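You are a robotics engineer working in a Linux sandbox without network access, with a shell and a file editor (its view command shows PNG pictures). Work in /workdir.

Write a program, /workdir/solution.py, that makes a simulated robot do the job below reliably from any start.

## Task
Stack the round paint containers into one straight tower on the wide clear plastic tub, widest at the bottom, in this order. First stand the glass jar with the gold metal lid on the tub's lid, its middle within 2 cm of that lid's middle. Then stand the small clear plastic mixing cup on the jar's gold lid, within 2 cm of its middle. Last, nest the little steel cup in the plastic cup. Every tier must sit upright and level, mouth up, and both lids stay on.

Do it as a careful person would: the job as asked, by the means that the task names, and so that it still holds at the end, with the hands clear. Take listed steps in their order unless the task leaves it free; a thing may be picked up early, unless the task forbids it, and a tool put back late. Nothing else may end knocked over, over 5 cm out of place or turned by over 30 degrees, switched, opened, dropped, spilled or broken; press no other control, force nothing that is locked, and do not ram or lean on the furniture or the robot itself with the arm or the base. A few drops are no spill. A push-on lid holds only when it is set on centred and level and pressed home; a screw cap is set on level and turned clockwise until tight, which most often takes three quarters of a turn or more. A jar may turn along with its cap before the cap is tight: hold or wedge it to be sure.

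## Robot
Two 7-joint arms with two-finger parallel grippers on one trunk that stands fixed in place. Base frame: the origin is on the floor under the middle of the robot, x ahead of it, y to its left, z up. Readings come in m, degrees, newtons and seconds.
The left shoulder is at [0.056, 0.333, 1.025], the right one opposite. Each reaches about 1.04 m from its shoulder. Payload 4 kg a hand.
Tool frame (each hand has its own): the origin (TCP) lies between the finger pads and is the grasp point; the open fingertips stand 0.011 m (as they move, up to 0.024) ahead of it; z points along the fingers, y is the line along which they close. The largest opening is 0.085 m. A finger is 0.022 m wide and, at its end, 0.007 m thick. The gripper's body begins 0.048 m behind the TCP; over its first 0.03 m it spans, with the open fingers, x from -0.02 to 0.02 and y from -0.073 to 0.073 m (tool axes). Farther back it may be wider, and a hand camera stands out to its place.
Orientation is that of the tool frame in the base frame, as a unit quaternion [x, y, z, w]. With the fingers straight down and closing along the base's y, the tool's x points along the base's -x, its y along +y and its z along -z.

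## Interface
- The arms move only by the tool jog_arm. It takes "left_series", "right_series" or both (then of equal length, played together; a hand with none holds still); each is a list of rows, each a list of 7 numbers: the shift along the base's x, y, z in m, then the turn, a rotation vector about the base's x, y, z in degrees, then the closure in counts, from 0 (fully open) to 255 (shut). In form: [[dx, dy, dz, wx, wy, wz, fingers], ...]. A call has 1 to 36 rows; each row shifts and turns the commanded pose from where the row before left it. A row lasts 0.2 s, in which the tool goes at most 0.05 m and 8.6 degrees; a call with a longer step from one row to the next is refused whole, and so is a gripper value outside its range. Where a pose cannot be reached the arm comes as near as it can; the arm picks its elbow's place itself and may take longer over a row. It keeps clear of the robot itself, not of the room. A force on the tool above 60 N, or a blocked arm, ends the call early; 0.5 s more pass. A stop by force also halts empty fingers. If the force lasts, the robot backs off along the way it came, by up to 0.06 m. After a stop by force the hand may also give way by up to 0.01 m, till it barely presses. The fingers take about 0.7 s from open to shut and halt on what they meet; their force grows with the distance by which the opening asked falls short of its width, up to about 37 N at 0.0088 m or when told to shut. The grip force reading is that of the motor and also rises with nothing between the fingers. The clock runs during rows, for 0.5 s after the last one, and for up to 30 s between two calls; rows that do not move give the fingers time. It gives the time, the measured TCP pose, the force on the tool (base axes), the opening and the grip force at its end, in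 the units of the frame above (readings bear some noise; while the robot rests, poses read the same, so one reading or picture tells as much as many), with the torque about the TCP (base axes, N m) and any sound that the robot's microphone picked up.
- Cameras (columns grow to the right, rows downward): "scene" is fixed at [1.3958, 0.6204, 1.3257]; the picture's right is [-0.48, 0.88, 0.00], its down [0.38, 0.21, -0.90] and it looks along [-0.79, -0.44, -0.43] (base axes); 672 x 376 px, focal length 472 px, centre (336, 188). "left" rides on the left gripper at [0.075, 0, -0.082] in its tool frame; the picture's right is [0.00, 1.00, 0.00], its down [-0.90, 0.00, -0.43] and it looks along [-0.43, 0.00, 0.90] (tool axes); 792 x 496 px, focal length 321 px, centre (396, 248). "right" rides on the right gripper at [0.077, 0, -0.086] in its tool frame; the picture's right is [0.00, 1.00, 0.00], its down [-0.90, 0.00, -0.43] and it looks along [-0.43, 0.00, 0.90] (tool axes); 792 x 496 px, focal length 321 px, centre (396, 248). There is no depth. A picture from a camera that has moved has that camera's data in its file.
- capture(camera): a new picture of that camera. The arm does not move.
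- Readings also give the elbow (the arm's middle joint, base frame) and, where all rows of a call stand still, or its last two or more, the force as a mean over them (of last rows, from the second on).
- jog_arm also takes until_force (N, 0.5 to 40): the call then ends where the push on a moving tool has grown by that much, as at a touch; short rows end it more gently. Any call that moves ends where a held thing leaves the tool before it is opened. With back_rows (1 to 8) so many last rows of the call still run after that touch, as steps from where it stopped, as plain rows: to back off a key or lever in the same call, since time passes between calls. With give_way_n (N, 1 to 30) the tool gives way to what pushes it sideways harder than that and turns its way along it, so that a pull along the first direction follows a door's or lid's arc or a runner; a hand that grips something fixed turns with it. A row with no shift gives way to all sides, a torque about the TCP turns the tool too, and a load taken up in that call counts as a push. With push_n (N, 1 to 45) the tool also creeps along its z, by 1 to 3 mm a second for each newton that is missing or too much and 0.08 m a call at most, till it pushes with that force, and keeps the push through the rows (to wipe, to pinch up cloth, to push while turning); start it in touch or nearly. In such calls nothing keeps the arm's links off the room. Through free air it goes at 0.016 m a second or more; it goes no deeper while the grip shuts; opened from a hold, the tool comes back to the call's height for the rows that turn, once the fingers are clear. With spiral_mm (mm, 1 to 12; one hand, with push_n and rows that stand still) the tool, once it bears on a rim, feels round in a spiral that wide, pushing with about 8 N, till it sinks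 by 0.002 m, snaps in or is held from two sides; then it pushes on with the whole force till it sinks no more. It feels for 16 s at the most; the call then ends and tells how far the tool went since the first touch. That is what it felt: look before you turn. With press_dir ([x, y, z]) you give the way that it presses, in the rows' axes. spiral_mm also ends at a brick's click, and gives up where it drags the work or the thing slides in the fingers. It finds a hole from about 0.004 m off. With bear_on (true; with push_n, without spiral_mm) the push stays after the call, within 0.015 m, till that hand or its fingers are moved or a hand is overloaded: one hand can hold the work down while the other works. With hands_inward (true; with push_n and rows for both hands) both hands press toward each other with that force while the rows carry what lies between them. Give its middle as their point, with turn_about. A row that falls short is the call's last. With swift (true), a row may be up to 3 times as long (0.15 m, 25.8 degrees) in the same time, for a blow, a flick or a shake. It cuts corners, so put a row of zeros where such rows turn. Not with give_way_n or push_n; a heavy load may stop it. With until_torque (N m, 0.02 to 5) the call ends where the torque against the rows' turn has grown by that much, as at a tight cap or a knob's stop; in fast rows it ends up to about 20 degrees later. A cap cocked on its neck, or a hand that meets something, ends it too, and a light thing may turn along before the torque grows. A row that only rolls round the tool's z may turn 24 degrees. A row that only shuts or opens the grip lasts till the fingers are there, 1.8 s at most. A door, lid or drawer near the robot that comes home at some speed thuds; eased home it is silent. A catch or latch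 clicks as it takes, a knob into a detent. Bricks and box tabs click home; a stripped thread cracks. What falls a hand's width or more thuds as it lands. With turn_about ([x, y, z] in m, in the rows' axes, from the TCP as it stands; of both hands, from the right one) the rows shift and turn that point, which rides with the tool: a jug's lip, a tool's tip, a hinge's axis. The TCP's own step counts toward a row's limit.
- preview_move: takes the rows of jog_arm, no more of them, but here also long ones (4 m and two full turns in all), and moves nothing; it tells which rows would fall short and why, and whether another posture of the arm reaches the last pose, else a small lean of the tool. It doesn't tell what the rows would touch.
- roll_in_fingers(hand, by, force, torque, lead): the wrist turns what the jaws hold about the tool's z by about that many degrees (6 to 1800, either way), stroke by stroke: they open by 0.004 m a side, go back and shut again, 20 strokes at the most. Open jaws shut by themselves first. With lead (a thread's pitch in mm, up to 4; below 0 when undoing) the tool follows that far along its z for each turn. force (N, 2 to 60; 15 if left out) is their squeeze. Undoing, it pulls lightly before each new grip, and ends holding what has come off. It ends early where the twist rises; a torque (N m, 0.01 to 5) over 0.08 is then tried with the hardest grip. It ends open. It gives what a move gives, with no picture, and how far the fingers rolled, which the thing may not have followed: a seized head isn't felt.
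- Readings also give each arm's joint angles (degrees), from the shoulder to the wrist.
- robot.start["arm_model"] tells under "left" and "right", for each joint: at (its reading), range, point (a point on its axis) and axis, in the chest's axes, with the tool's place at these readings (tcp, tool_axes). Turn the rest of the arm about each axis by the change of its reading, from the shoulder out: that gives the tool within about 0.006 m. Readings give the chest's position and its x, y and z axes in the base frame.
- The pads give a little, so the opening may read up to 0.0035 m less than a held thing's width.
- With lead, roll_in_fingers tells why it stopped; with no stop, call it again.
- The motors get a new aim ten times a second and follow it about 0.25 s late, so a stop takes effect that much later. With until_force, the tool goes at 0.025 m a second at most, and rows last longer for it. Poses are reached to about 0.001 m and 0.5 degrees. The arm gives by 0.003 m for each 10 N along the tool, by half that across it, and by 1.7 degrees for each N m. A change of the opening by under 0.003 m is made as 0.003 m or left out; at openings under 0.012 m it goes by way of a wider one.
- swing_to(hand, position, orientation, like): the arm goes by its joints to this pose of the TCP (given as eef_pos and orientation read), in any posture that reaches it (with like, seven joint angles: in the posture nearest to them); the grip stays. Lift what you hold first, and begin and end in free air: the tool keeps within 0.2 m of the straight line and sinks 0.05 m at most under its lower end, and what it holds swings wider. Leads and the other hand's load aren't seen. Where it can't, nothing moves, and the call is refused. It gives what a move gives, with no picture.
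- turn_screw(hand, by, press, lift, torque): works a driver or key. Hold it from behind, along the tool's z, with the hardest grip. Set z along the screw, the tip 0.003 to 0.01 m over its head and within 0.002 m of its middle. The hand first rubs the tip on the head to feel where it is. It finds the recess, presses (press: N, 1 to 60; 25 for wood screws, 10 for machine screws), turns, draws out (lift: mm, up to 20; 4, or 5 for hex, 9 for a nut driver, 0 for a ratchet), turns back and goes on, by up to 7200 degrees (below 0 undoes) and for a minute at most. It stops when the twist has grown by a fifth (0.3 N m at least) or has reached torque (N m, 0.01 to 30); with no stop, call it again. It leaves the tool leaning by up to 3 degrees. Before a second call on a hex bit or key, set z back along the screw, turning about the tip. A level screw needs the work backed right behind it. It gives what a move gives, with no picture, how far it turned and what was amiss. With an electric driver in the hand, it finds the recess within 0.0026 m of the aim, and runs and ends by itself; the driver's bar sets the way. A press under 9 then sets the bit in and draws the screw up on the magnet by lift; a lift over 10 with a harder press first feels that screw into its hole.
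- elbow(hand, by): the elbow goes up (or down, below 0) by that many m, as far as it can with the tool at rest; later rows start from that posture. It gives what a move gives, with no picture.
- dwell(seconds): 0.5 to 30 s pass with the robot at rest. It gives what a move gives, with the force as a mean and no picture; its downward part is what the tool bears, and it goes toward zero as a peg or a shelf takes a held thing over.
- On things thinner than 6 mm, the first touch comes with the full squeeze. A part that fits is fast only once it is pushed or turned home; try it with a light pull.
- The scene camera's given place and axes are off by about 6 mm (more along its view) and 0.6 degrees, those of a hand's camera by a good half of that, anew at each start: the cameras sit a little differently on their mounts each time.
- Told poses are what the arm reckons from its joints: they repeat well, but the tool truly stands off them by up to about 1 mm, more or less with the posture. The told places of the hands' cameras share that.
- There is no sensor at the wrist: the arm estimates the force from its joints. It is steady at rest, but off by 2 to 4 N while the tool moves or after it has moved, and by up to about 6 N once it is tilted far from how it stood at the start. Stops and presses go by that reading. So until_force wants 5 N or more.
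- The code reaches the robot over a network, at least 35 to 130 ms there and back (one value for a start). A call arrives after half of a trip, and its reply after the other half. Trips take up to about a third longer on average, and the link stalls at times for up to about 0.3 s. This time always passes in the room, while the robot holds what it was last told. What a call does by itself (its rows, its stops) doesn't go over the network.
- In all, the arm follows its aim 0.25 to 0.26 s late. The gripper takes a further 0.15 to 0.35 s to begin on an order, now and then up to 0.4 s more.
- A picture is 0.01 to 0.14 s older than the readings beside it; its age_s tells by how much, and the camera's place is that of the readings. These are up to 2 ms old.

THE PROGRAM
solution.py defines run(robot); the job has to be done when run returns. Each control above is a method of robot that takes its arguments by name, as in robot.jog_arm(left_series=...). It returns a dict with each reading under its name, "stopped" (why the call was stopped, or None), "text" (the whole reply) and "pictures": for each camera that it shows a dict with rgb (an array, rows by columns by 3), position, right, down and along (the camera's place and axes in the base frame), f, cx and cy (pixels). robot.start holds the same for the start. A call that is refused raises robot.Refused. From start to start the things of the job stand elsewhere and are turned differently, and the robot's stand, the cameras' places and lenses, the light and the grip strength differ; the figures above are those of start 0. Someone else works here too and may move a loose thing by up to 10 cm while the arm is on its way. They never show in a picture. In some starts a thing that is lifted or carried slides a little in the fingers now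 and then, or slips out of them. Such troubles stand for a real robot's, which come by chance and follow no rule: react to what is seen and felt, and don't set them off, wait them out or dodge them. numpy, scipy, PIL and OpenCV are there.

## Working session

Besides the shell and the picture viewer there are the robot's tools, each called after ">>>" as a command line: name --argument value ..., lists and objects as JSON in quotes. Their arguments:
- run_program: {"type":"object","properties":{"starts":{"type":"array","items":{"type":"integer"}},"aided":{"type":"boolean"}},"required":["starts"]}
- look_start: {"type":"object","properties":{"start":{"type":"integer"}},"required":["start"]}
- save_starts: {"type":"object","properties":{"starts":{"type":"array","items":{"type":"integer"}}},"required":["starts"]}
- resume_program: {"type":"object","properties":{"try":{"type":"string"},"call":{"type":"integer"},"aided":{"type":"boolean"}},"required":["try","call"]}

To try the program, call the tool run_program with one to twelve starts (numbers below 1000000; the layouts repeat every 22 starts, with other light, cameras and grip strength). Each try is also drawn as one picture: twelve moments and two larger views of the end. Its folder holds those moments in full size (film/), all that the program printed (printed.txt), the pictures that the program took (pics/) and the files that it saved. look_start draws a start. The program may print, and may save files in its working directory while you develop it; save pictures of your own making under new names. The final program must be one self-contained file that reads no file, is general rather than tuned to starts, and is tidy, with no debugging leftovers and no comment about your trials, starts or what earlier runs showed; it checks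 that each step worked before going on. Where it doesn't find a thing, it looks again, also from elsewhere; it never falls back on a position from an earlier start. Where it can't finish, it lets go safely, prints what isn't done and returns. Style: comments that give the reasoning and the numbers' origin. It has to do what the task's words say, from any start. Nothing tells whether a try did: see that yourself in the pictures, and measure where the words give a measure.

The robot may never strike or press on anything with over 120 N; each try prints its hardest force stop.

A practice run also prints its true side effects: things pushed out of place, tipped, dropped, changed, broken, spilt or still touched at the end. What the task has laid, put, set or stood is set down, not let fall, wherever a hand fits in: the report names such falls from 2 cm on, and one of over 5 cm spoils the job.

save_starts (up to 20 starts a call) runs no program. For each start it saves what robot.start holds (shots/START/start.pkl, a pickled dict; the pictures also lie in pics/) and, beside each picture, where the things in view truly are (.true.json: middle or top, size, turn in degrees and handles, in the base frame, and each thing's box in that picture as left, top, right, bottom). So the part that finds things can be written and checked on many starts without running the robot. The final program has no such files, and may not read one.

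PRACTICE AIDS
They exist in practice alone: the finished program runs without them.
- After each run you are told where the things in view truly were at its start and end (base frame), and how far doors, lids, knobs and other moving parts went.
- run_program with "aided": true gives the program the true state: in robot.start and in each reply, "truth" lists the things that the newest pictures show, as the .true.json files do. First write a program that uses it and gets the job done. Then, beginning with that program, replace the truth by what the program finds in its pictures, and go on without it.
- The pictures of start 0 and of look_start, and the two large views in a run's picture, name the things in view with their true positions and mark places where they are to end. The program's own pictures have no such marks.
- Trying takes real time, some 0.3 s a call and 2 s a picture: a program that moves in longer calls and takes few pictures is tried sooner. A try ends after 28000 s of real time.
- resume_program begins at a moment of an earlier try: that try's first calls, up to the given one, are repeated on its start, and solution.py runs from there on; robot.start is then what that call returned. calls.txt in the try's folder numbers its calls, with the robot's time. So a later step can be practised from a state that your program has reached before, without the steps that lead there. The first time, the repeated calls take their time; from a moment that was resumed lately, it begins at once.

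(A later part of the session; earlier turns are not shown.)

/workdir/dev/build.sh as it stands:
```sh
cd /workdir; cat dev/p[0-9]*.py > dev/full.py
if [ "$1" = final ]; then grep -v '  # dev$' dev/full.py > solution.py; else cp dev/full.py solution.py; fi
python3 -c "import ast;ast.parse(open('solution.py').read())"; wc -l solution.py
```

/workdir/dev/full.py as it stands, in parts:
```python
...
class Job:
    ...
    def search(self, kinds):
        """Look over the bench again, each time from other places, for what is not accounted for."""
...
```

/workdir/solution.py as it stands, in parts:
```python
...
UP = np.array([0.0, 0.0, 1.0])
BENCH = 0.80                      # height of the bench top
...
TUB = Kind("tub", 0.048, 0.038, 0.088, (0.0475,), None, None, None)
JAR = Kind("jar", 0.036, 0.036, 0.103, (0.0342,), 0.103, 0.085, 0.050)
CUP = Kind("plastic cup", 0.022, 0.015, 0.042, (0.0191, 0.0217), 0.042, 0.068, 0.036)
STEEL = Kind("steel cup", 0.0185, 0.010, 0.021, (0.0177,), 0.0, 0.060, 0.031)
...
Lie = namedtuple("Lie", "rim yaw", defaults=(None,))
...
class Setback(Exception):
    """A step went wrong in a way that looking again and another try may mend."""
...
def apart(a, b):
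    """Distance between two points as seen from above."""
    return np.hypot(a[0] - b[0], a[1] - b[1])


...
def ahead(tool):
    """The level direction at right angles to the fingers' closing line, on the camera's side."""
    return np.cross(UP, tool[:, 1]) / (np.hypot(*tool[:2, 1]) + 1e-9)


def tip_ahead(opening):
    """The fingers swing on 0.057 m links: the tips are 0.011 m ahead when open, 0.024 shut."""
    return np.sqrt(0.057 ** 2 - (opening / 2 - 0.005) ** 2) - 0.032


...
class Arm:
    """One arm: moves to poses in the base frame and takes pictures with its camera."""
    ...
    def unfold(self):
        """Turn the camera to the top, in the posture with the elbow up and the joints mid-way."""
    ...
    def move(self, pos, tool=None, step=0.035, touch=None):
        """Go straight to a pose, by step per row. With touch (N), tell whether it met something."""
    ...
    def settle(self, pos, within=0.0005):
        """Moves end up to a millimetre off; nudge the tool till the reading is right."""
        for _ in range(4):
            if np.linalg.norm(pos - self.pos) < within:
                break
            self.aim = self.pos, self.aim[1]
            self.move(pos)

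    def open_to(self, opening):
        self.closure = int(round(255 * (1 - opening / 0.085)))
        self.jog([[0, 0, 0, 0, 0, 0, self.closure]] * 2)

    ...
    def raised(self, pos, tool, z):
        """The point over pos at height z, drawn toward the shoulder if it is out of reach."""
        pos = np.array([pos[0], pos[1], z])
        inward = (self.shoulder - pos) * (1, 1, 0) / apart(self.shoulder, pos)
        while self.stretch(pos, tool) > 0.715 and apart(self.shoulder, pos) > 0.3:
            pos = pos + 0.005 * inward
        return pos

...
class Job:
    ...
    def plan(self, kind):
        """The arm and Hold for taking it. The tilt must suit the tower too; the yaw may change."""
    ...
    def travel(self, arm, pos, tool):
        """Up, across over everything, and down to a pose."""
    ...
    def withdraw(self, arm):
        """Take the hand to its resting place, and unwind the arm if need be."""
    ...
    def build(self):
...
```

>>> run_program --starts '[234,237,121,47]' --aided true

```text
start 234: the program ran to its end; ended at 254 s after 137 calls; force stops 0; side effects: none; picture: runs/036_start234/film.png
truly, at the start (base frame, m): waste paint jar middle [0.733, -0.192, 0.85], turned 151.0 degrees; rinsing tub's lid middle [0.581, -0.094, 0.887], turned 40.0 degrees; plastic mixing cup middle [0.688, 0.191, 0.821], turned -128.0 degrees; waste jar's lid middle [0.733, -0.192, 0.897], turned 151.0 degrees; small steel mixing cup middle [0.895, -0.024, 0.81], turned 153.0 degrees; rinsing tub middle [0.581, -0.094, 0.843], turned 40.0 degrees
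truly, at the end (base frame, m): waste paint jar middle [0.733, -0.192, 0.85], turned 151.0 degrees; rinsing tub's lid middle [0.581, -0.094, 0.887], turned 40.0 degrees; plastic mixing cup middle [0.688, 0.191, 0.821], turned -128.0 degrees; waste jar's lid middle [0.733, -0.192, 0.897], turned 151.0 degrees; small steel mixing cup middle [0.901, -0.038, 0.81], turned 164.0 degrees; china pot of red paint middle [0.84, -0.14, 0.815], turned -90.0 degrees; clean stirring stick middle [0.925, -0.18, 0.801], turned -94.0 degrees; clean stirring stick middle [0.941, -0.182, 0.801], turned -91.0 degrees; clean stirring stick middle [0.957, -0.184, 0.801], turned -88.0 degrees; clean stirring stick middle [0.973, -0.186, 0.801], turned -85.0 degrees; white test panel middle [0.86, 0.16, 0.802], turned -84.0 degrees; air hose middle [1.126, -0.065, 0.827]; airbrush stand middle [0.94, -0.32, 0.867], turned -90.0 degrees; rinsing tub middle [0.581, -0.094, 0.843], turned 40.0 degrees; airbrush middle [1.18, 0.272, 0.808], turned 8.0 degrees
{'squeeze': 0.031, 'depth': 0.013} tilt 45 gf 17.9 0.0351 1/8 1/0 1/8 1/0 1/3 2/4 1/0 2/7 6/15 0/0

start 237: the program ran to its end; ended at 116 s after 59 calls; force stops 0; side effects: none; picture: runs/036_start237/film.png
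truly, at the start (base frame, m): waste paint jar middle [0.653, -0.252, 0.85], turned -114.0 degrees; rinsing tub's lid middle [0.643, -0.101, 0.887], turned -106.0 degrees; plastic mixing cup middle [0.557, 0.005, 0.821], turned 145.0 degrees; waste jar's lid middle [0.653, -0.252, 0.897], turned -114.0 degrees; small steel mixing cup middle [0.687, 0.155, 0.81], turned 76.0 degrees; rinsing tub middle [0.643, -0.101, 0.843], turned -106.0 degrees
truly, at the end (base frame, m): waste paint jar middle [0.653, -0.252, 0.85], turned -114.0 degrees; rinsing tub's lid middle [0.643, -0.101, 0.887], turned -106.0 degrees; plastic mixing cup middle [0.557, 0.005, 0.821], turned 145.0 degrees; waste jar's lid middle [0.653, -0.252, 0.897], turned -114.0 degrees; small steel mixing cup middle [0.739, 0.272, 0.81], turned 95.0 degrees; rinsing tub middle [0.643, -0.101, 0.843], turned -106.0 degrees; white test panel middle [0.81, 0.16, 0.802], turned -84.0 degrees; china pot of red paint middle [0.79, -0.14, 0.815], turned -90.0 degrees; clean stirring stick middle [0.875, -0.18, 0.801], turned -94.0 degrees; clean stirring stick middle [0.891, -0.182, 0.801], turned -91.0 degrees; clean stirring stick middle [0.907, -0.184, 0.801], turned -88.0 degrees; clean stirring stick middle [0.923, -0.186, 0.801], turned -85.0 degrees; air hose middle [1.076, -0.065, 0.827]
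{'squeeze': 0.031, 'depth': 0.013} tilt 30 gf 17.5 0.0353 308/0 LOST(z1.07 d0.17 z0.81 t0) 1/1 1/1 1/2 LOST(z0.92 d0.23 z0.81 t0)

start 121: the program ran to its end; ended at 110 s after 53 calls; force stops 0; side effects: none; picture: runs/036_start121/film.png
truly, at the start (base frame, m): waste paint jar middle [0.688, -0.1, 0.85], turned 67.0 degrees; rinsing tub's lid middle [0.548, 0.001, 0.887], turned -25.0 degrees; plastic mixing cup middle [0.726, 0.109, 0.821], turned 169.0 degrees; waste jar's lid middle [0.688, -0.1, 0.897], turned 67.0 degrees; small steel mixing cup middle [0.725, 0.234, 0.81], turned -10.0 degrees; rinsing tub middle [0.548, 0.001, 0.843], turned -25.0 degrees
truly, at the end (base frame, m): waste paint jar middle [0.688, -0.1, 0.85], turned 67.0 degrees; rinsing tub's lid middle [0.548, 0.001, 0.887], turned -25.0 degrees; plastic mixing cup middle [0.726, 0.109, 0.821], turned 169.0 degrees; waste jar's lid middle [0.688, -0.1, 0.897], turned 67.0 degrees; small steel mixing cup middle [0.692, 0.15, 0.81], turned -35.0 degrees; white test panel middle [0.81, 0.16, 0.802], turned -84.0 degrees; rinsing tub middle [0.548, 0.001, 0.843], turned -25.0 degrees; china pot of red paint middle [0.79, -0.14, 0.815], turned -90.0 degrees; sponge middle [0.8, -0.49, 0.816]
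{'squeeze': 0.031, 'depth': 0.013} tilt 30 gf 18.2 0.0353 1/1 3/6 1/5 LOST(z1.02 d0.08 z0.81 t0)

start 47: the program ran to its end; ended at 206 s after 127 calls; force stops 0; side effects: none; picture: runs/036_start47/film.png
truly, at the start (base frame, m): waste paint jar middle [0.81, -0.239, 0.85], turned -25.0 degrees; rinsing tub's lid middle [0.719, -0.002, 0.887], turned 81.0 degrees; plastic mixing cup middle [0.596, 0.101, 0.821], turned -33.0 degrees; waste jar's lid middle [0.81, -0.239, 0.897], turned -25.0 degrees; small steel mixing cup middle [0.676, -0.102, 0.81], turned 87.0 degrees; rinsing tub middle [0.719, -0.002, 0.843], turned 81.0 degrees
truly, at the end (base frame, m): waste paint jar middle [0.81, -0.239, 0.85], turned -25.0 degrees; rinsing tub's lid middle [0.719, -0.002, 0.887], turned 81.0 degrees; plastic mixing cup middle [0.596, 0.101, 0.821], turned -33.0 degrees; waste jar's lid middle [0.81, -0.239, 0.897], turned -25.0 degrees; small steel mixing cup middle [0.687, -0.11, 0.81], turned 75.0 degrees; rinsing tub middle [0.719, -0.002, 0.843], turned 81.0 degrees; china pot of red paint middle [0.84, -0.09, 0.815], turned -90.0 degrees; clean stirring stick middle [0.925, -0.13, 0.801], turned -94.0 degrees; clean stirring stick middle [0.941, -0.132, 0.801], turned -91.0 degrees; clean stirring stick middle [0.957, -0.134, 0.801], turned -88.0 degrees; clean stirring stick middle [0.973, -0.136, 0.801], turned -85.0 degrees; airbrush stand middle [0.94, -0.27, 0.867], turned -90.0 degrees; white test panel middle [0.86, 0.21, 0.802], turned -84.0 degrees; sponge middle [0.85, -0.44, 0.816]
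{'squeeze': 0.031, 'depth': 0.013} tilt 35 gf 18.6 0.0353 1/1 1/0 1/1 2/7 1/5 1/1 2/4 1/5 1/3 1/5
```

```bash
cd /workdir; cat > dev/x_steel.py <<'EOF'


# practice only (aided): lift the steel cup to the tower's height and back, with several grasps in turn
VARIANTS = VARS
VARIANT = {}
_rim_in_tool = rim_in_tool
def rim_in_tool(kind, tilt):
    if kind is not STEEL: return _rim_in_tool(kind, tilt)
    sin, cos = np.sin(np.radians(tilt)), np.cos(np.radians(tilt))
    beyond = VARIANT.get('depth', 0.013) / (sin + cos)
    return np.array([beyond - 0.011, 0, tip_ahead(2 * kind.radius) - beyond])
_read = Arm.read
def read(self, reply):
    _read(self, reply)
    self.gf = reply[self.name + '_grip_force']
    for t in reply.get('truth') or []: TRUTH[t['name']] = t
Arm.read = read
def run(robot):
    job = Job(robot)
    NAME = 'small steel mixing cup'
    S = lambda: TRUTH[NAME]
    for arm in sorted(job.arms, key=lambda arm: -arm.pos[1] * arm.side): arm.unfold()
    for k, n in ((TUB, 'rinsing tub'), (JAR, 'waste paint jar'), (CUP, 'plastic mixing cup')):
        job.rim[k] = np.array([*TRUTH[n]['centre'][:2], BENCH + k.height])
    top = job.rim[TUB] + 0.145 * UP
    job.due = lambda kind: Lie(top)
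    job.travel_height = lambda tool: 1.085
    out = open('steel.txt', 'w'); arm = None; losses = 0; planned = None
    try:
      for cycle in range(CYCLES):
        name, squeeze, depth = VARIANTS[cycle % len(VARIANTS)]
        rim = job.rim[STEEL] = np.array([*S()['centre'][:2], BENCH + STEEL.height])
        if planned is None or apart(rim, planned) > 0.02:
            VARIANT['depth'] = 0.013
            new, hold = job.plan(STEEL); planned = rim; job.tried.clear()
            if arm and new is not arm: job.withdraw(arm)
            arm = new
            arm.open_to(0.06)
            job.travel(arm, hold.pos + 0.03 * UP, hold.tool)
        VARIANT['depth'] = depth
        pos = rim - hold.tool @ rim_in_tool(STEEL, hold.tilt)
        if apart(arm.pos, pos) > 0.006:
            arm.move(arm.aim[0] + 0.02 * UP); arm.move(pos + 0.02 * UP)
        arm.move(pos, step=0.012); arm.settle(pos, 0.001)
        arm.open_to(squeeze)
        rel = lambda: (np.array(S()['centre']) - arm.pos) @ arm.tool
        r0, gf = rel(), arm.gf
        try:
            arm.move(arm.aim[0] + 0.03 * UP, step=0.012)
            arm.move(arm.raised(*arm.aim, 1.085), step=0.025)
            d = np.linalg.norm(rel() - r0) * 1000
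            if d > 20: raise Setback('gone')
            res = f"ok {d:.0f} {S()['tilt']}"
            arm.move(pos + 0.001 * UP, step=0.025)
            arm.open_to(0.06)
            print(name, hold.tilt, gf, res, file=out, flush=True)
        except Setback as e:
            at = arm.pos.copy(); c0 = S()['centre']; losses += 1
            arm.move(arm.raised(*arm.aim, 1.085))
            robot.dwell(seconds=2)
            TRUTH.pop(NAME)
            for cam in ('scene', arm.name):
                if NAME not in TRUTH:
                    for t in robot.capture(camera=cam).get('truth') or []: TRUTH[t['name']] = t
            s = TRUTH.get(NAME)
            print(name, hold.tilt, gf, f"LOST {at[2]:.2f} {apart(c0, rim):.3f}", f"{apart(s['centre'], rim):.3f} {s['centre'][2]:.3f} {s['tilt']}" if s else "9 0 999", file=out, flush=True)
            if not s or s['tilt'] > 10 or abs(s['centre'][2] - 0.81) > 0.005: break
            planned = None
    except (Setback, Stuck) as e:
        print(e)
    print(cycle + 1, 'cycles', losses, 'losses')
EOF
cat > dev/steel.sh <<'EOF'
cd /workdir; sh dev/build.sh >/dev/null; sed -e "s/VARS/$1/; s/CYCLES/$2/" dev/x_steel.py >> solution.py
EOF
sh dev/steel.sh "[('A',0.031,0.013),('B',0.034,0.013),('D',0.031,0.018)]" 45
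```

```text
(no output)
```

>>> run_program --starts '[237,121,26,38,224,227]' --aided true

```text
start 237: the program ran to its end; ended at 233 s after 114 calls; force stops 0; side effects: steel cup tipped; picture: runs/037_start237/film.png
truly, at the start (base frame, m): waste paint jar middle [0.653, -0.252, 0.85], turned -114.0 degrees; rinsing tub's lid middle [0.643, -0.101, 0.887], turned -106.0 degrees; plastic mixing cup middle [0.557, 0.005, 0.821], turned 145.0 degrees; waste jar's lid middle [0.653, -0.252, 0.897], turned -114.0 degrees; small steel mixing cup middle [0.687, 0.155, 0.81], turned 76.0 degrees; rinsing tub middle [0.643, -0.101, 0.843], turned -106.0 degrees
truly, at the end (base frame, m): waste paint jar middle [0.653, -0.252, 0.85], turned -114.0 degrees; rinsing tub's lid middle [0.643, -0.101, 0.887], turned -106.0 degrees; plastic mixing cup middle [0.557, 0.005, 0.821], turned 145.0 degrees; waste jar's lid middle [0.653, -0.252, 0.897], turned -114.0 degrees; small steel mixing cup middle [0.629, 0.189, 0.81], turned -75.0 degrees; white test panel middle [0.81, 0.16, 0.802], turned -84.0 degrees; rinsing tub middle [0.643, -0.101, 0.843], turned -106.0 degrees; china pot of red paint middle [0.79, -0.14, 0.815], turned -90.0 degrees; sponge middle [0.8, -0.49, 0.816]
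15 cycles 4 losses

start 121: the program ran to its end; ended at 64 s after 27 calls; force stops 0; side effects: none; picture: runs/037_start121/film.png
truly, at the start (base frame, m): waste paint jar middle [0.688, -0.1, 0.85], turned 67.0 degrees; rinsing tub's lid middle [0.548, 0.001, 0.887], turned -25.0 degrees; plastic mixing cup middle [0.726, 0.109, 0.821], turned 169.0 degrees; waste jar's lid middle [0.688, -0.1, 0.897], turned 67.0 degrees; small steel mixing cup middle [0.725, 0.234, 0.81], turned -10.0 degrees; rinsing tub middle [0.548, 0.001, 0.843], turned -25.0 degrees
truly, at the end (base frame, m): waste paint jar middle [0.688, -0.1, 0.85], turned 67.0 degrees; rinsing tub's lid middle [0.548, 0.001, 0.887], turned -25.0 degrees; plastic mixing cup middle [0.726, 0.109, 0.821], turned 169.0 degrees; waste jar's lid middle [0.688, -0.1, 0.897], turned 67.0 degrees; small steel mixing cup middle [0.737, 0.032, 0.01], turned 66.0 degrees; white test panel middle [0.81, 0.16, 0.802], turned -84.0 degrees; rinsing tub middle [0.548, 0.001, 0.843], turned -25.0 degrees; stained paint brush middle [1.038, 0.387, 0.803], turned -142.0 degrees; sponge middle [0.8, -0.49, 0.816]
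3 cycles 1 losses

start 26: the program ran to its end; ended at 184 s after 88 calls; force stops 0; side effects: airbrush stand is still touched; picture: runs/037_start26/film.png
truly, at the start (base frame, m): waste paint jar middle [0.72, -0.179, 0.85], turned -31.0 degrees; rinsing tub's lid middle [0.624, 0.088, 0.887], turned -43.0 degrees; plastic mixing cup middle [0.724, 0.225, 0.821], turned -152.0 degrees; waste jar's lid middle [0.72, -0.179, 0.897], turned -31.0 degrees; small steel mixing cup middle [0.94, 0.118, 0.81], turned 138.0 degrees; rinsing tub middle [0.624, 0.088, 0.843], turned -43.0 degrees
truly, at the end (base frame, m): waste paint jar middle [0.72, -0.179, 0.85], turned -31.0 degrees; rinsing tub's lid middle [0.624, 0.088, 0.887], turned -43.0 degrees; plastic mixing cup middle [0.724, 0.225, 0.821], turned -152.0 degrees; waste jar's lid middle [0.72, -0.179, 0.897], turned -31.0 degrees; small steel mixing cup middle [1.007, -0.181, 0.81], turned -32.0 degrees; airbrush stand middle [0.942, -0.22, 0.867], turned -90.0 degrees; clean stirring stick middle [0.973, -0.086, 0.801], turned -85.0 degrees; clean stirring stick middle [0.957, -0.084, 0.801], turned -88.0 degrees; clean stirring stick middle [0.941, -0.082, 0.801], turned -91.0 degrees; clean stirring stick middle [0.925, -0.08, 0.801], turned -94.0 degrees; china pot of red paint middle [0.84, -0.04, 0.815], turned -90.0 degrees; open jar of water middle [1.04, -0.41, 0.842], turned -90.0 degrees; air hose middle [1.126, 0.035, 0.827]; sponge middle [0.85, -0.39, 0.816]; air compressor middle [1.275, -0.33, 0.964], turned -90.0 degrees; tank's drain cock middle [1.234, -0.455, 0.845], turned to -0.0 degrees (shut 0.0, open 90.0)
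truly, parts that move: tank's drain cock turns from 0 (shut) to 90 (open) degrees: -0 at the start, -0 to -0 on the way, -0 at the end
the right arm's move ended early (stopped in row 8 (right hand): the arm was blocked (hand on something outside); the commanded pose is now the measured one)
13 cycles 1 losses

start 38: the program crashed; ended at 17 s after 2 calls; force stops 0; side effects: none; picture: runs/037_start38/film.png
truly, at the start (base frame, m): waste paint jar middle [0.804, -0.203, 0.85], turned 50.0 degrees; rinsing tub's lid middle [0.773, 0.103, 0.887], turned 165.0 degrees; plastic mixing cup middle [0.623, 0.314, 0.821], turned 128.0 degrees; waste jar's lid middle [0.804, -0.203, 0.897], turned 50.0 degrees; small steel mixing cup middle [0.873, 0.338, 0.81], turned -80.0 degrees
truly, at the end (base frame, m): waste paint jar middle [0.804, -0.203, 0.85], turned 50.0 degrees; rinsing tub's lid middle [0.773, 0.103, 0.887], turned 165.0 degrees; plastic mixing cup middle [0.623, 0.314, 0.821], turned 128.0 degrees; waste jar's lid middle [0.804, -0.203, 0.897], turned 50.0 degrees; small steel mixing cup middle [0.873, 0.338, 0.81], turned -80.0 degrees
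Traceback (most recent call last):
  File "solution.py", line 1148, in run
    job.rim[k] = np.array([*TRUTH[n]['centre'][:2], BENCH + k.height])
                            ~~~~~^^^
KeyError: 'rinsing tub'

start 224: the program ran to its end; ended at 82 s after 43 calls; force stops 0; side effects: steel cup tipped; picture: runs/037_start224/film.png
truly, at the start (base frame, m): waste paint jar middle [0.72, -0.179, 0.85], turned -31.0 degrees; rinsing tub's lid middle [0.624, 0.088, 0.887], turned -43.0 degrees; plastic mixing cup middle [0.724, 0.225, 0.821], turned -152.0 degrees; waste jar's lid middle [0.72, -0.179, 0.897], turned -31.0 degrees; small steel mixing cup middle [0.94, 0.118, 0.81], turned 138.0 degrees; rinsing tub middle [0.624, 0.088, 0.843], turned -43.0 degrees
truly, at the end (base frame, m): waste paint jar middle [0.72, -0.179, 0.85], turned -31.0 degrees; rinsing tub's lid middle [0.624, 0.088, 0.887], turned -43.0 degrees; plastic mixing cup middle [0.724, 0.225, 0.821], turned -152.0 degrees; waste jar's lid middle [0.72, -0.179, 0.897], turned -31.0 degrees; small steel mixing cup middle [1.094, 0.056, 0.815], turned 122.0 degrees; china pot of red paint middle [0.84, -0.04, 0.815], turned -90.0 degrees; white test panel middle [0.86, 0.26, 0.802], turned -84.0 degrees; clean stirring stick middle [0.925, -0.08, 0.801], turned -94.0 degrees; clean stirring stick middle [0.941, -0.082, 0.801], turned -91.0 degrees; rinsing tub middle [0.624, 0.088, 0.843], turned -43.0 degrees; clean stirring stick middle [0.957, -0.084, 0.801], turned -88.0 degrees; clean stirring stick middle [0.973, -0.086, 0.801], turned -85.0 degrees; air hose middle [1.126, 0.035, 0.827]; airbrush stand middle [0.94, -0.22, 0.867], turned -90.0 degrees
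4 cycles 4 losses

start 227: the program crashed; ended at 16 s after 2 calls; force stops 0; side effects: none; picture: runs/037_start227/film.png
truly, at the start (base frame, m): waste paint jar middle [0.679, -0.239, 0.85], turned -37.0 degrees; rinsing tub's lid middle [0.708, 0.177, 0.887], turned 147.0 degrees; plastic mixing cup middle [0.776, 0.489, 0.821], turned 141.0 degrees; waste jar's lid middle [0.679, -0.239, 0.897], turned -37.0 degrees; small steel mixing cup middle [0.711, 0.328, 0.81], turned -131.0 degrees
truly, at the end (base frame, m): waste paint jar middle [0.679, -0.239, 0.85], turned -37.0 degrees; rinsing tub's lid middle [0.708, 0.177, 0.887], turned 147.0 degrees; plastic mixing cup middle [0.776, 0.489, 0.821], turned 141.0 degrees; waste jar's lid middle [0.679, -0.239, 0.897], turned -37.0 degrees; small steel mixing cup middle [0.711, 0.328, 0.81], turned -131.0 degrees
Traceback (most recent call last):
  File "solution.py", line 1148, in run
    job.rim[k] = np.array([*TRUTH[n]['centre'][:2], BENCH + k.height])
                            ~~~~~^^^
KeyError: 'rinsing tub'
```

```bash
cd /workdir; for r in runs/037*; do echo "$r: $(cat $r/steel.txt 2>/dev/null | tr '\n' '|')"; done
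```

```text
runs/037_start121: A 30 17.7 ok 1 0|B 30 1.9 ok 1 0|D 30 18.4 LOST 0.97 0.450 0.200 0.010 0|
runs/037_start224: A 45 19.8 LOST 0.93 0.008 0.008 0.810 0|B 45 0.0 LOST 1.08 0.052 0.052 0.810 0|D 40 18.8 LOST 0.93 0.018 0.018 0.810 0|A 40 23.5 LOST 1.08 0.182 0.188 0.815 74|
runs/037_start227: 
runs/037_start237: A 30 0.1 LOST 1.09 0.063 0.063 0.810 0|B 30 17.5 ok 0 1|D 30 17.6 ok 1 0|A 30 17.8 LOST 1.08 0.024 0.035 0.810 0|B 30 17.5 ok 1 0|D 30 17.7 ok 1 0|A 30 18.0 LOST 0.86 0.006 0.006 0.810 0|B 30 17.8 ok 0 0|D 30 17.5 ok 0 0|A 30 17.9 ok 1 2|B 30 17.1 ok 1 0|D 30 17.7 ok 1 0|A 30 17.5 ok 1 0|B 30 1.8 ok 1 0|D 30 17.8 LOST 0.86 0.063 0.062 0.810 180|
runs/037_start26: A 45 18.2 ok 1 1|B 45 17.6 ok 1 0|D 45 18.1 ok 0 0|A 45 18.3 ok 0 0|B 45 0.1 ok 1 0|D 45 18.6 ok 1 0|A 45 19.1 ok 1 0|B 45 1.5 ok 0 0|D 45 18.8 ok 1 0|A 45 18.5 ok 0 0|B 45 2.1 ok 1 0|D 45 18.3 LOST 1.09 0.207 0.311 0.810 0|
runs/037_start38: 
```

```bash
cd /workdir; for r in runs/02[5689]* runs/030* runs/033*; do t=$(grep -h "^\[('" $r/printed.txt | tail -1 | sed "s/[^0-9,]//g"); nd=$(grep -c "not done" $r/printed.txt); [ "$nd" = 0 ] && echo -n "${r#runs/}:$t "; done; echo; grep -h "NEST err" runs/029*/log.txt runs/030*/log.txt | tr '\n' ' ' | cut -c1-1200
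```

```text
025_start26:,0,,2 025_start77:,0,,1 025_start78:,0,,2 025_start79:,0,,1 025_start80:,0,,1 025_start81:,0,,1 025_start82:,0,,4 025_start83:,0,,1 025_start84:,0,,6 025_start85:,0,,6 025_start86:,0,,5 025_start87:,0,,4 026_start44:,0,,4 026_start49:,0,,0 026_start52:,0,,4 028_start121:,0,,1 029_start132:,0,,1 029_start133:,0,,1 029_start134:,0,,3 029_start135:,0,,5 029_start136:,0,,4 029_start137:,0,,1 029_start138:,0,,2 029_start139:,0,,4 029_start140:,0,,1 029_start141:,0,,3 029_start142:,0,,2 030_start133:,0,,2 030_start143:,0,,2 030_start144:,0,,1 030_start145:,0,,1 030_start146:,0,,1 030_start147:,0,,3 030_start148:,0,,3 030_start149:,0,,5 030_start150:,0,,3 030_start151:,0,,2 030_start152:,0,,1 030_start153:,0,,0 033_start227:,0,,3 033_start234:,0,,2 033_start235:,0,,3 033_start240:,0,,2 
NEST err [-0.1117, 0.1609, 0.3229] NEST err [0.5877, -0.0752, 0.1204] NEST err [0.4547, 0.237, -0.4799] NEST err [-0.0177, -0.1299, -0.0576] NEST err [-0.2961, 0.6511, -0.0101] NEST err [-0.0399, -0.2328, 0.3224] NEST err [0.037, 0.4326, 0.021] NEST err [0.3249, 0.0063, 0.1002] NEST err [0.5517, 0.3182, -0.8984] NEST err [0.1233, -0.0564, -0.1393] NEST err [-0.0059, 0.6483, 0.3329] NEST err [0.2267, -0.2316, 0.2204] NEST err [-0.0131, -0.3555, 0.922] NEST err [0.3754, 0.5891, -0.3196] NEST err [-0.4963, 0.1551, -0.0776] NEST err [0.7366, 0.0994, -0.0588] NEST err [-0.6268, 0.2092, -0.4087] NEST err [-0.7948, 0.0729, -0.6608] NEST err [-0.0713, 0.2628, -0.0295] NEST err [0.4626, 0.1203, -0.6518] NEST err [0.3484, -0.1041, 0.1328] NEST err [0.231, 0.0324, 0.8714] NEST err [0.1897, 0.1501, 0.1328] 
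```

```bash
cd /workdir; for f in $(grep -l "held thing left" runs/*/log.txt); do python3 - $f <<'EOF'
import sys,re
f=sys.argv[1]; L=open(f).read().split('\n'); plan=None
for i,l in enumerate(L):
    if l.startswith('PLAN '): plan=l
    if l.startswith('PLANF'): plan='F '+l[:60]
    if 'held thing left' in l and not l.startswith('SETBACK') and plan and ('jar' in plan or plan[0]=='F'):
        pos=re.search(r'\[(.*?)\]',l).group(1)
        nxt=[]
        for m in L[i+1:]:
            if m.startswith('PLAN '): break
            if m.startswith('PLANF'): nxt.append(re.sub(r'^.*?\] \[','[',m).split('->')[0]); break
            if m.startswith('LOCATE jar') and 'None' not in m: nxt.append(m)
        print(f[5:-8], plan[5:60], '| at', pos, '|', nxt[:2])
EOF
done
```

```text
007_start32 waste jar's lid 0.0 right 30 -5.034697569351796 26.4255 | at 0.7025, -0.3908, 1.0149 | []
017_start26 jar 0.0 right 30 13.11 | at 0.7201, -0.1782, 0.9884 | []
017_start38 jar 0.7348 right 40 9.9331 | at 0.8042, -0.2015, 1.0098 | ['LOCATE jar [0.8011, -0.1956, 0.903]']
022_start54 jar 0.0 right 30 -18.1519 | at 0.7363, -0.555, 0.9995 | ['[0.8449, -0.6439, 0.836] 317.6667 90 ']
023_start47 NF plastic cup 3.2905 left 40 3.0138 [0.1882, -0.6421,  | at 0.665, 0.2522, 1.0679 | ['[0.7185, 0.109, 0.8218] 219.6667 82 ']
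023_start47 NF steel cup 18.997 left -120 0.153 [0.8511, -0.1603, - | at 0.62, 0.0145, 0.8471 | ['[0.6387, 0.0092, 0.8] 5.3333 180 ']
023_start47 NF steel cup 21.9134 left -120 2.0518 [0.8511, -0.1603, | at 0.6306, 0.0111, 0.844 | ['[0.6529, 0.0079, 0.8] -10.6667 180 ']
023_start47 NF steel cup 26.3834 right -120 6.3428 [0.8511, -0.1603 | at 0.6393, 0.0101, 0.8721 | ['[0.6591, 0.0069, 0.8] -5.3333 180 ']
023_start47 NF steel cup 32.6022 left -120 11.6912 [0.8623, -0.0805 | at 0.6446, 0.0069, 0.8234 | ['[0.6644, 0.0053, 0.8] -9.3333 180 ']
023_start47 NF steel cup 37.6622 right -120 16.621 [0.8546, -0.1405 | at 0.65, 0.0107, 0.8266 | ['[0.6671, 0.0069, 0.8] -10.6667 180 ']
023_start47 NF steel cup 40.5506 left -120 18.6535 [0.8511, -0.1603 | at 0.6542, 0.0096, 0.853 | ['[0.6687, 0.0061, 0.8] -8.0 180 ']
023_start47 NF steel cup 43.81 right -120 21.7928 [0.8576, -0.1205, | at 0.6556, 0.0095, 0.8497 | ['[0.6718, 0.0048, 0.8] -10.6667 180 ']
023_start47 NF steel cup 49.864 left -120 26.9315 [0.8511, -0.1603, | at 0.6583, 0.0092, 0.8514 | ['[0.6749, 0.0044, 0.8] -10.6667 180 ']
023_start47 NF steel cup 55.2218 right -120 32.2029 [0.8511, -0.160 | at 0.6614, 0.0079, 0.8238 | ['[0.6811, 0.0046, 0.8] -10.6667 180 ']
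023_start47 NF steel cup 65.1214 left -120 41.1754 [0.8511, -0.1603 | at 0.6688, 0.0049, 0.8542 | ['[0.6692, 0.0108, 0.8] -6.6667 180 ']
023_start47 NF steel cup 45.4527 right -120 21.4218 [0.8296, -0.248 | at 0.6577, 0.0177, 0.8553 | ['[0.6626, 0.0153, 0.8] -5.3333 180 ']
023_start51 NF plastic cup 18.3587 right 100 0.0014 [0.2676, 0.1545 | at 0.6541, -0.1968, 1.0688 | ['[0.4076, -0.1223, 0.8218] 5.6667 82 ']
024_start54 jar 0.0 right 30 -5.0894 | at 0.6255, -0.1051, 1.0399 | ['LOCATE jar [0.4063, -0.2209, 0.903]']
026_start47 jar 0.0 right 30 7.177 | at 0.8093, -0.2376, 0.9726 | []
029_start139 jar 0.4457 left 40 -42.5282 | at 0.6772, -0.2399, 1.0093 | ['[0.7632, -0.1269, 0.836] 56.0 ']
030_start148 jar 0.7344 right 40 9.9006 | at 0.8031, -0.2033, 1.0032 | ['[0.8187, -0.334, 0.836] 279.7 ']
030_start148 jar 1.0 right 45 -3.7503 | at 0.7127, -0.377, 1.0216 | ['LOCATE jar [0.7275, -0.3913, 0.903]']
033_start237 jar 0.0642 right 30 17.7467 | at 0.6525, -0.2528, 1.0067 | ['[0.7655, -0.3308, 0.836] 326.0 ']
033_start237 jar 0.1111 right 35 -16.9166 | at 0.6846, -0.5253, 1.007 | []
034_start234 jar 0.1111 right 35 11.8606 | at 0.7336, -0.1902, 0.9965 | []
034_start26 jar 0.0 right 30 13.0832 | at 0.7193, -0.1801, 0.9939 | []
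```

View /workdir/runs/033_start237/film.png

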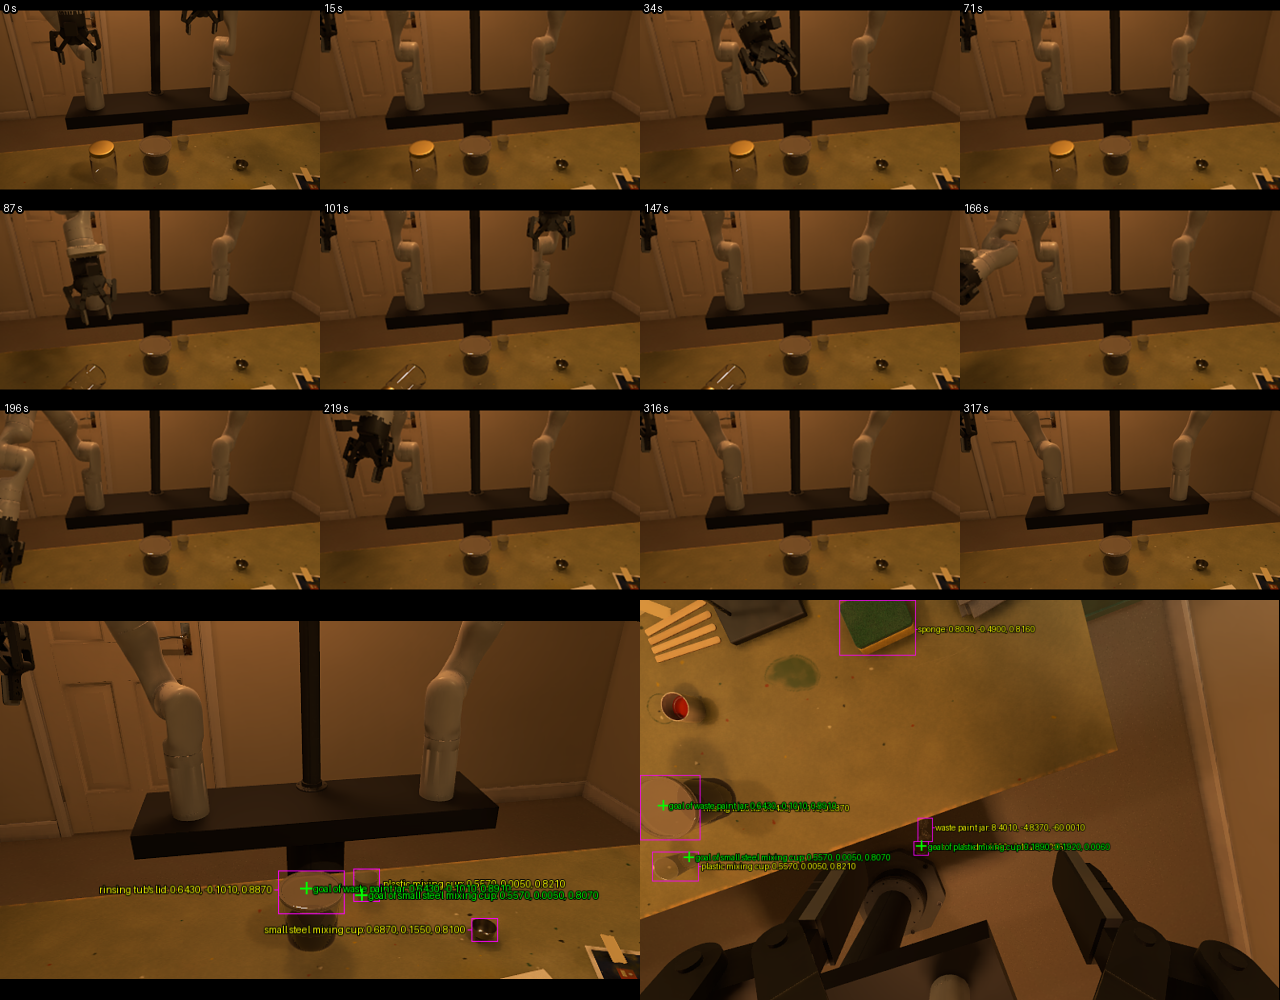

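```bash
cd /workdir; grep -n -E "SETBACK|RESULT|PLAN|LOCATE jar|fallen|SEEN" runs/033_start237/log.txt | cut -c1-220; grep -n "look" runs/033_start237/log.txt | sed -n '24,40p' | cut -c1-200; ls runs/033_start237/pics | wc -l
```

```text
30:LOCATE jar [0.6526, -0.2518, 0.903]
42:PLAN jar 0.0642 right 30 17.7467
60:SETBACK the right arm's move ended early (stopped in row 6 (right hand): the held thing left the tool; the commanded pose is now the measured one)
82:LOCATE jar None
83:    fallen jar 0.2877 0.2736 [0.7228, -0.302, 0.836] 326.0 90 True
84:    fallen jar 0.1844 0.1379 [0.7156, -0.2964, 0.836] 144.6 90 False
85:    fallen jar 0.1043 0.1043 [0.702, -0.304, 0.836] 58.7 90 False
86:PLANF 3.5413 right 80 2.9123 [-0.0483, 0.2389, -0.9698] [0.7655, -0.3308, 0.836] 326.0 -> [0.684, -0.524, 0.903] None 0.0 [0.9422, -0.2866, -0.1736] 305
91:SEEN 0.2233 [0.7655, -0.33, 0.836] 326.0 [0.0, 0.8, 0.0]
105:PLAN jar 0.1111 right 35 -16.9166
123:SETBACK the right arm's move ended early (stopped in row 6 (right hand): the held thing left the tool; the commanded pose is now the measured one)
147:LOCATE jar None
148:    fallen jar 0.1436 0.1122 [0.4336, 0.0012, 0.836] 182.6 90 False
149:    fallen jar 0.1157 0.1157 [0.36, -0.1416, 0.836] 337.0 90 False
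150:    fallen jar 0.1385 0.1292 [0.4408, 0.0048, 0.836] 6.6 90 False
151:    fallen jar 0.1214 0.1051 [0.8928, -0.3152, 0.836] 174.7 90 False
152:    fallen jar 0.1186 0.1003 [0.8708, 0.5308, 0.836] 146.0 90 True
153:    fallen jar 0.1034 0.1034 [0.4424, 0.3388, 0.836] -5.3 90 False
154:    fallen jar 0.113 0.113 [0.3664, 0.1412, 0.836] 20.4 90 False
155:    fallen jar 0.1131 0.1079 [1.0116, 0.4228, 0.836] 139.0 90 False
162:LOCATE jar None
181:LOCATE jar None
182:    fallen jar 0.1313 0.1217 [0.356, -0.0656, 0.836] 343.7 90 False
183:    fallen jar 0.1136 0.1136 [0.364, 0.064, 0.836] 13.6 90 False
184:    fallen jar 0.1105 0.1105 [0.8904, -0.2856, 0.836] 185.3 90 False
185:    fallen jar 0.1206 0.1206 [0.352, -0.0648, 0.836] 159.7 90 False
186:    fallen jar 0.1119 0.1119 [0.8588, 0.502, 0.836] 158.3 90 True
187:    fallen jar 0.1021 0.1011 [0.4408, -0.3016, 0.836] 351.6 90 False
188:LOCATE jar None
116:  look 23 ('plastic', [0.557, 0.005, 0.821], 0) ('waste j', [0.685, -0.525, 0.897], 0) ('small s', [0.687, 0.155, 0.81], 0)
120:  look 24 ('plastic', [0.557, 0.005, 0.821], 0) ('waste j', [0.685, -0.525, 0.927], 0) ('small s', [0.687, 0.155, 0.81], 0)
128:  look 25 ('plastic', [0.557, 0.005, 0.821], 0) ('waste j', [0.189, -0.192, 0.006], 180) ('small s', [0.687, 0.155, 0.81], 0)
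130:  look 26 ('plastic', [0.557, 0.005, 0.821], 0) ('waste j', [0.189, -0.192, 0.006], 180) ('small s', [0.687, 0.155, 0.81], 0)
132:  look 27 ('plastic', [0.557, 0.005, 0.821], 0) ('waste j', [0.189, -0.192, 0.006], 180) ('small s', [0.687, 0.155, 0.81], 0)
134:  look 28 ('plastic', [0.557, 0.005, 0.821], 0) ('waste j', [0.189, -0.192, 0.006], 180) ('small s', [0.687, 0.155, 0.81], 0)
137:  look 29 ('plastic', [0.557, 0.005, 0.821], 0) ('waste j', [0.189, -0.192, 0.006], 180) ('small s', [0.687, 0.155, 0.81], 0)
139:  look 30 ('plastic', [0.557, 0.005, 0.821], 0) ('waste j', [0.189, -0.192, 0.006], 180) ('small s', [0.687, 0.155, 0.81], 0)
141:  look 31 ('plastic', [0.557, 0.005, 0.821], 0) ('waste j', [0.189, -0.192, 0.006], 180) ('small s', [0.687, 0.155, 0.81], 0)
143:  look 32 ('plastic', [0.557, 0.005, 0.821], 0) ('waste j', [0.189, -0.192, 0.006], 180) ('small s', [0.687, 0.155, 0.81], 0)
164:  look 33 ('plastic', [0.557, 0.005, 0.821], 0) ('waste j', [0.189, -0.192, 0.006], 180) ('small s', [0.687, 0.155, 0.81], 0)
166:  look 34 ('plastic', [0.557, 0.005, 0.821], 0) ('waste j', [0.189, -0.192, 0.006], 180) ('small s', [0.687, 0.155, 0.81], 0)
168:  look 35 ('plastic', [0.557, 0.005, 0.821], 0) ('waste j', [0.189, -0.192, 0.006], 180) ('small s', [0.687, 0.155, 0.81], 0)
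170:  look 36 ('plastic', [0.557, 0.005, 0.821], 0) ('waste j', [0.189, -0.192, 0.006], 180) ('small s', [0.687, 0.155, 0.81], 0)
173:  look 37 ('plastic', [0.557, 0.005, 0.821], 0) ('waste j', [0.189, -0.192, 0.006], 180) ('small s', [0.687, 0.155, 0.81], 0)
175:  look 38 ('plastic', [0.557, 0.005, 0.821], 0) ('waste j', [0.189, -0.192, 0.006], 180) ('small s', [0.687, 0.155, 0.81], 0)
177:  look 39 ('plastic', [0.557, 0.005, 0.821], 0) ('waste j', [0.189, -0.192, 0.006], 180) ('small s', [0.687, 0.155, 0.81], 0)
90
```

```bash
cd /workdir; cat > dev/x_jar.py <<'EOF'


# practice only (aided): lift the jar and set it back, and record where it goes if it slips out
_read = Arm.read
def read(self, reply):
    _read(self, reply)
    self.gf = reply[self.name + '_grip_force']; self.clock = reply['clock']
    for t in reply.get('truth') or []: TRUTH[t['name']] = t
Arm.read = read
def run(robot):
    import random
    rnd = random.SystemRandom()
    job = Job(robot)
    S = lambda: TRUTH['waste paint jar']
    for arm in sorted(job.arms, key=lambda arm: -arm.pos[1] * arm.side): arm.unfold()
    job.rim[TUB] = np.array([*TRUTH["rinsing tub's lid"]['centre'][:2], BENCH + TUB.height])
    out = open('jar.txt', 'w'); arm = None; losses = 0; planned = None
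    try:
      for cycle in range(CYCLES):
        squeeze = rnd.choice(VARS)
        rim = job.rim[JAR] = np.array([*S()['centre'][:2], BENCH + JAR.height])
        if planned is None or apart(rim, planned) > 0.006:
            new, hold = job.plan(JAR); planned = rim; job.tried.clear()
            if arm and new is not arm: job.withdraw(arm)
            arm = new
            arm.open_to(0.085)
            job.travel(arm, hold.pos + 0.08 * UP, hold.tool)
            if apart(S()['centre'], rim) > 0.003: planned = None; continue
        pos = rim - hold.tool @ rim_in_tool(JAR, hold.tilt)
        if np.linalg.norm(arm.pos - pos) > 0.002: arm.move(pos, step=0.02)
        arm.open_to(squeeze)
        rel = lambda: (np.array(S()['centre']) - arm.pos) @ arm.tool
        r0, gf = rel(), arm.gf
        try:
            arm.move(arm.aim[0] + 0.03 * UP, step=0.012)
            if np.linalg.norm(rel() - r0) < 0.005:
                arm.move(arm.raised(*arm.aim, pos[2] + 0.165), step=0.025)
            d = np.linalg.norm(rel() - r0)
            if d > 0.04: raise Setback('gone')
            res = f"ok {d*1000:.0f} {S()['tilt']}"
            arm.move(np.array([*pos[:2], arm.pos[2] - (S()['centre'][2] - 0.8505)]), step=0.025)
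            arm.open_to(0.085)
            if d > 0.005: arm.move(arm.aim[0] + 0.07 * UP); planned = None
            print(squeeze, gf, res, file=out, flush=True)
        except Setback as e:
            at = arm.pos.copy(); losses += 1; t0 = arm.clock; track = []
            for wait in (0, 0.5, 0.5, 1, 2, 4):
                if wait: arm.read(robot.dwell(seconds=wait))
                d = np.array(S()['centre']) - rim
                track.append(f"{d @ ahead(hold.tool) * 1000:.0f},{d @ hold.tool[:, 1] * 1000:.0f}" + ('F' if d[2] < -0.1 else ''))
            print(squeeze, gf, f"LOST h{at[2] - pos[2]:.2f} tilt{S()['tilt']}", *track, file=out, flush=True)
            if S()['tilt'] > 10 or abs(S()['centre'][2] - 0.85) > 0.005: break
            planned = None
    except (Setback, Stuck) as e:
        print(str(e)[:80])
    print(cycle + 1, 'cycles', losses, 'losses')
EOF
cat > dev/jar.sh <<'EOF'
cd /workdir; sh dev/build.sh >/dev/null; sed -e "s/VARS/$1/; s/CYCLES/$2/" dev/x_jar.py >> solution.py
EOF
sh dev/jar.sh "[0.050, 0.066]" 25
```

```text
(no output)
```

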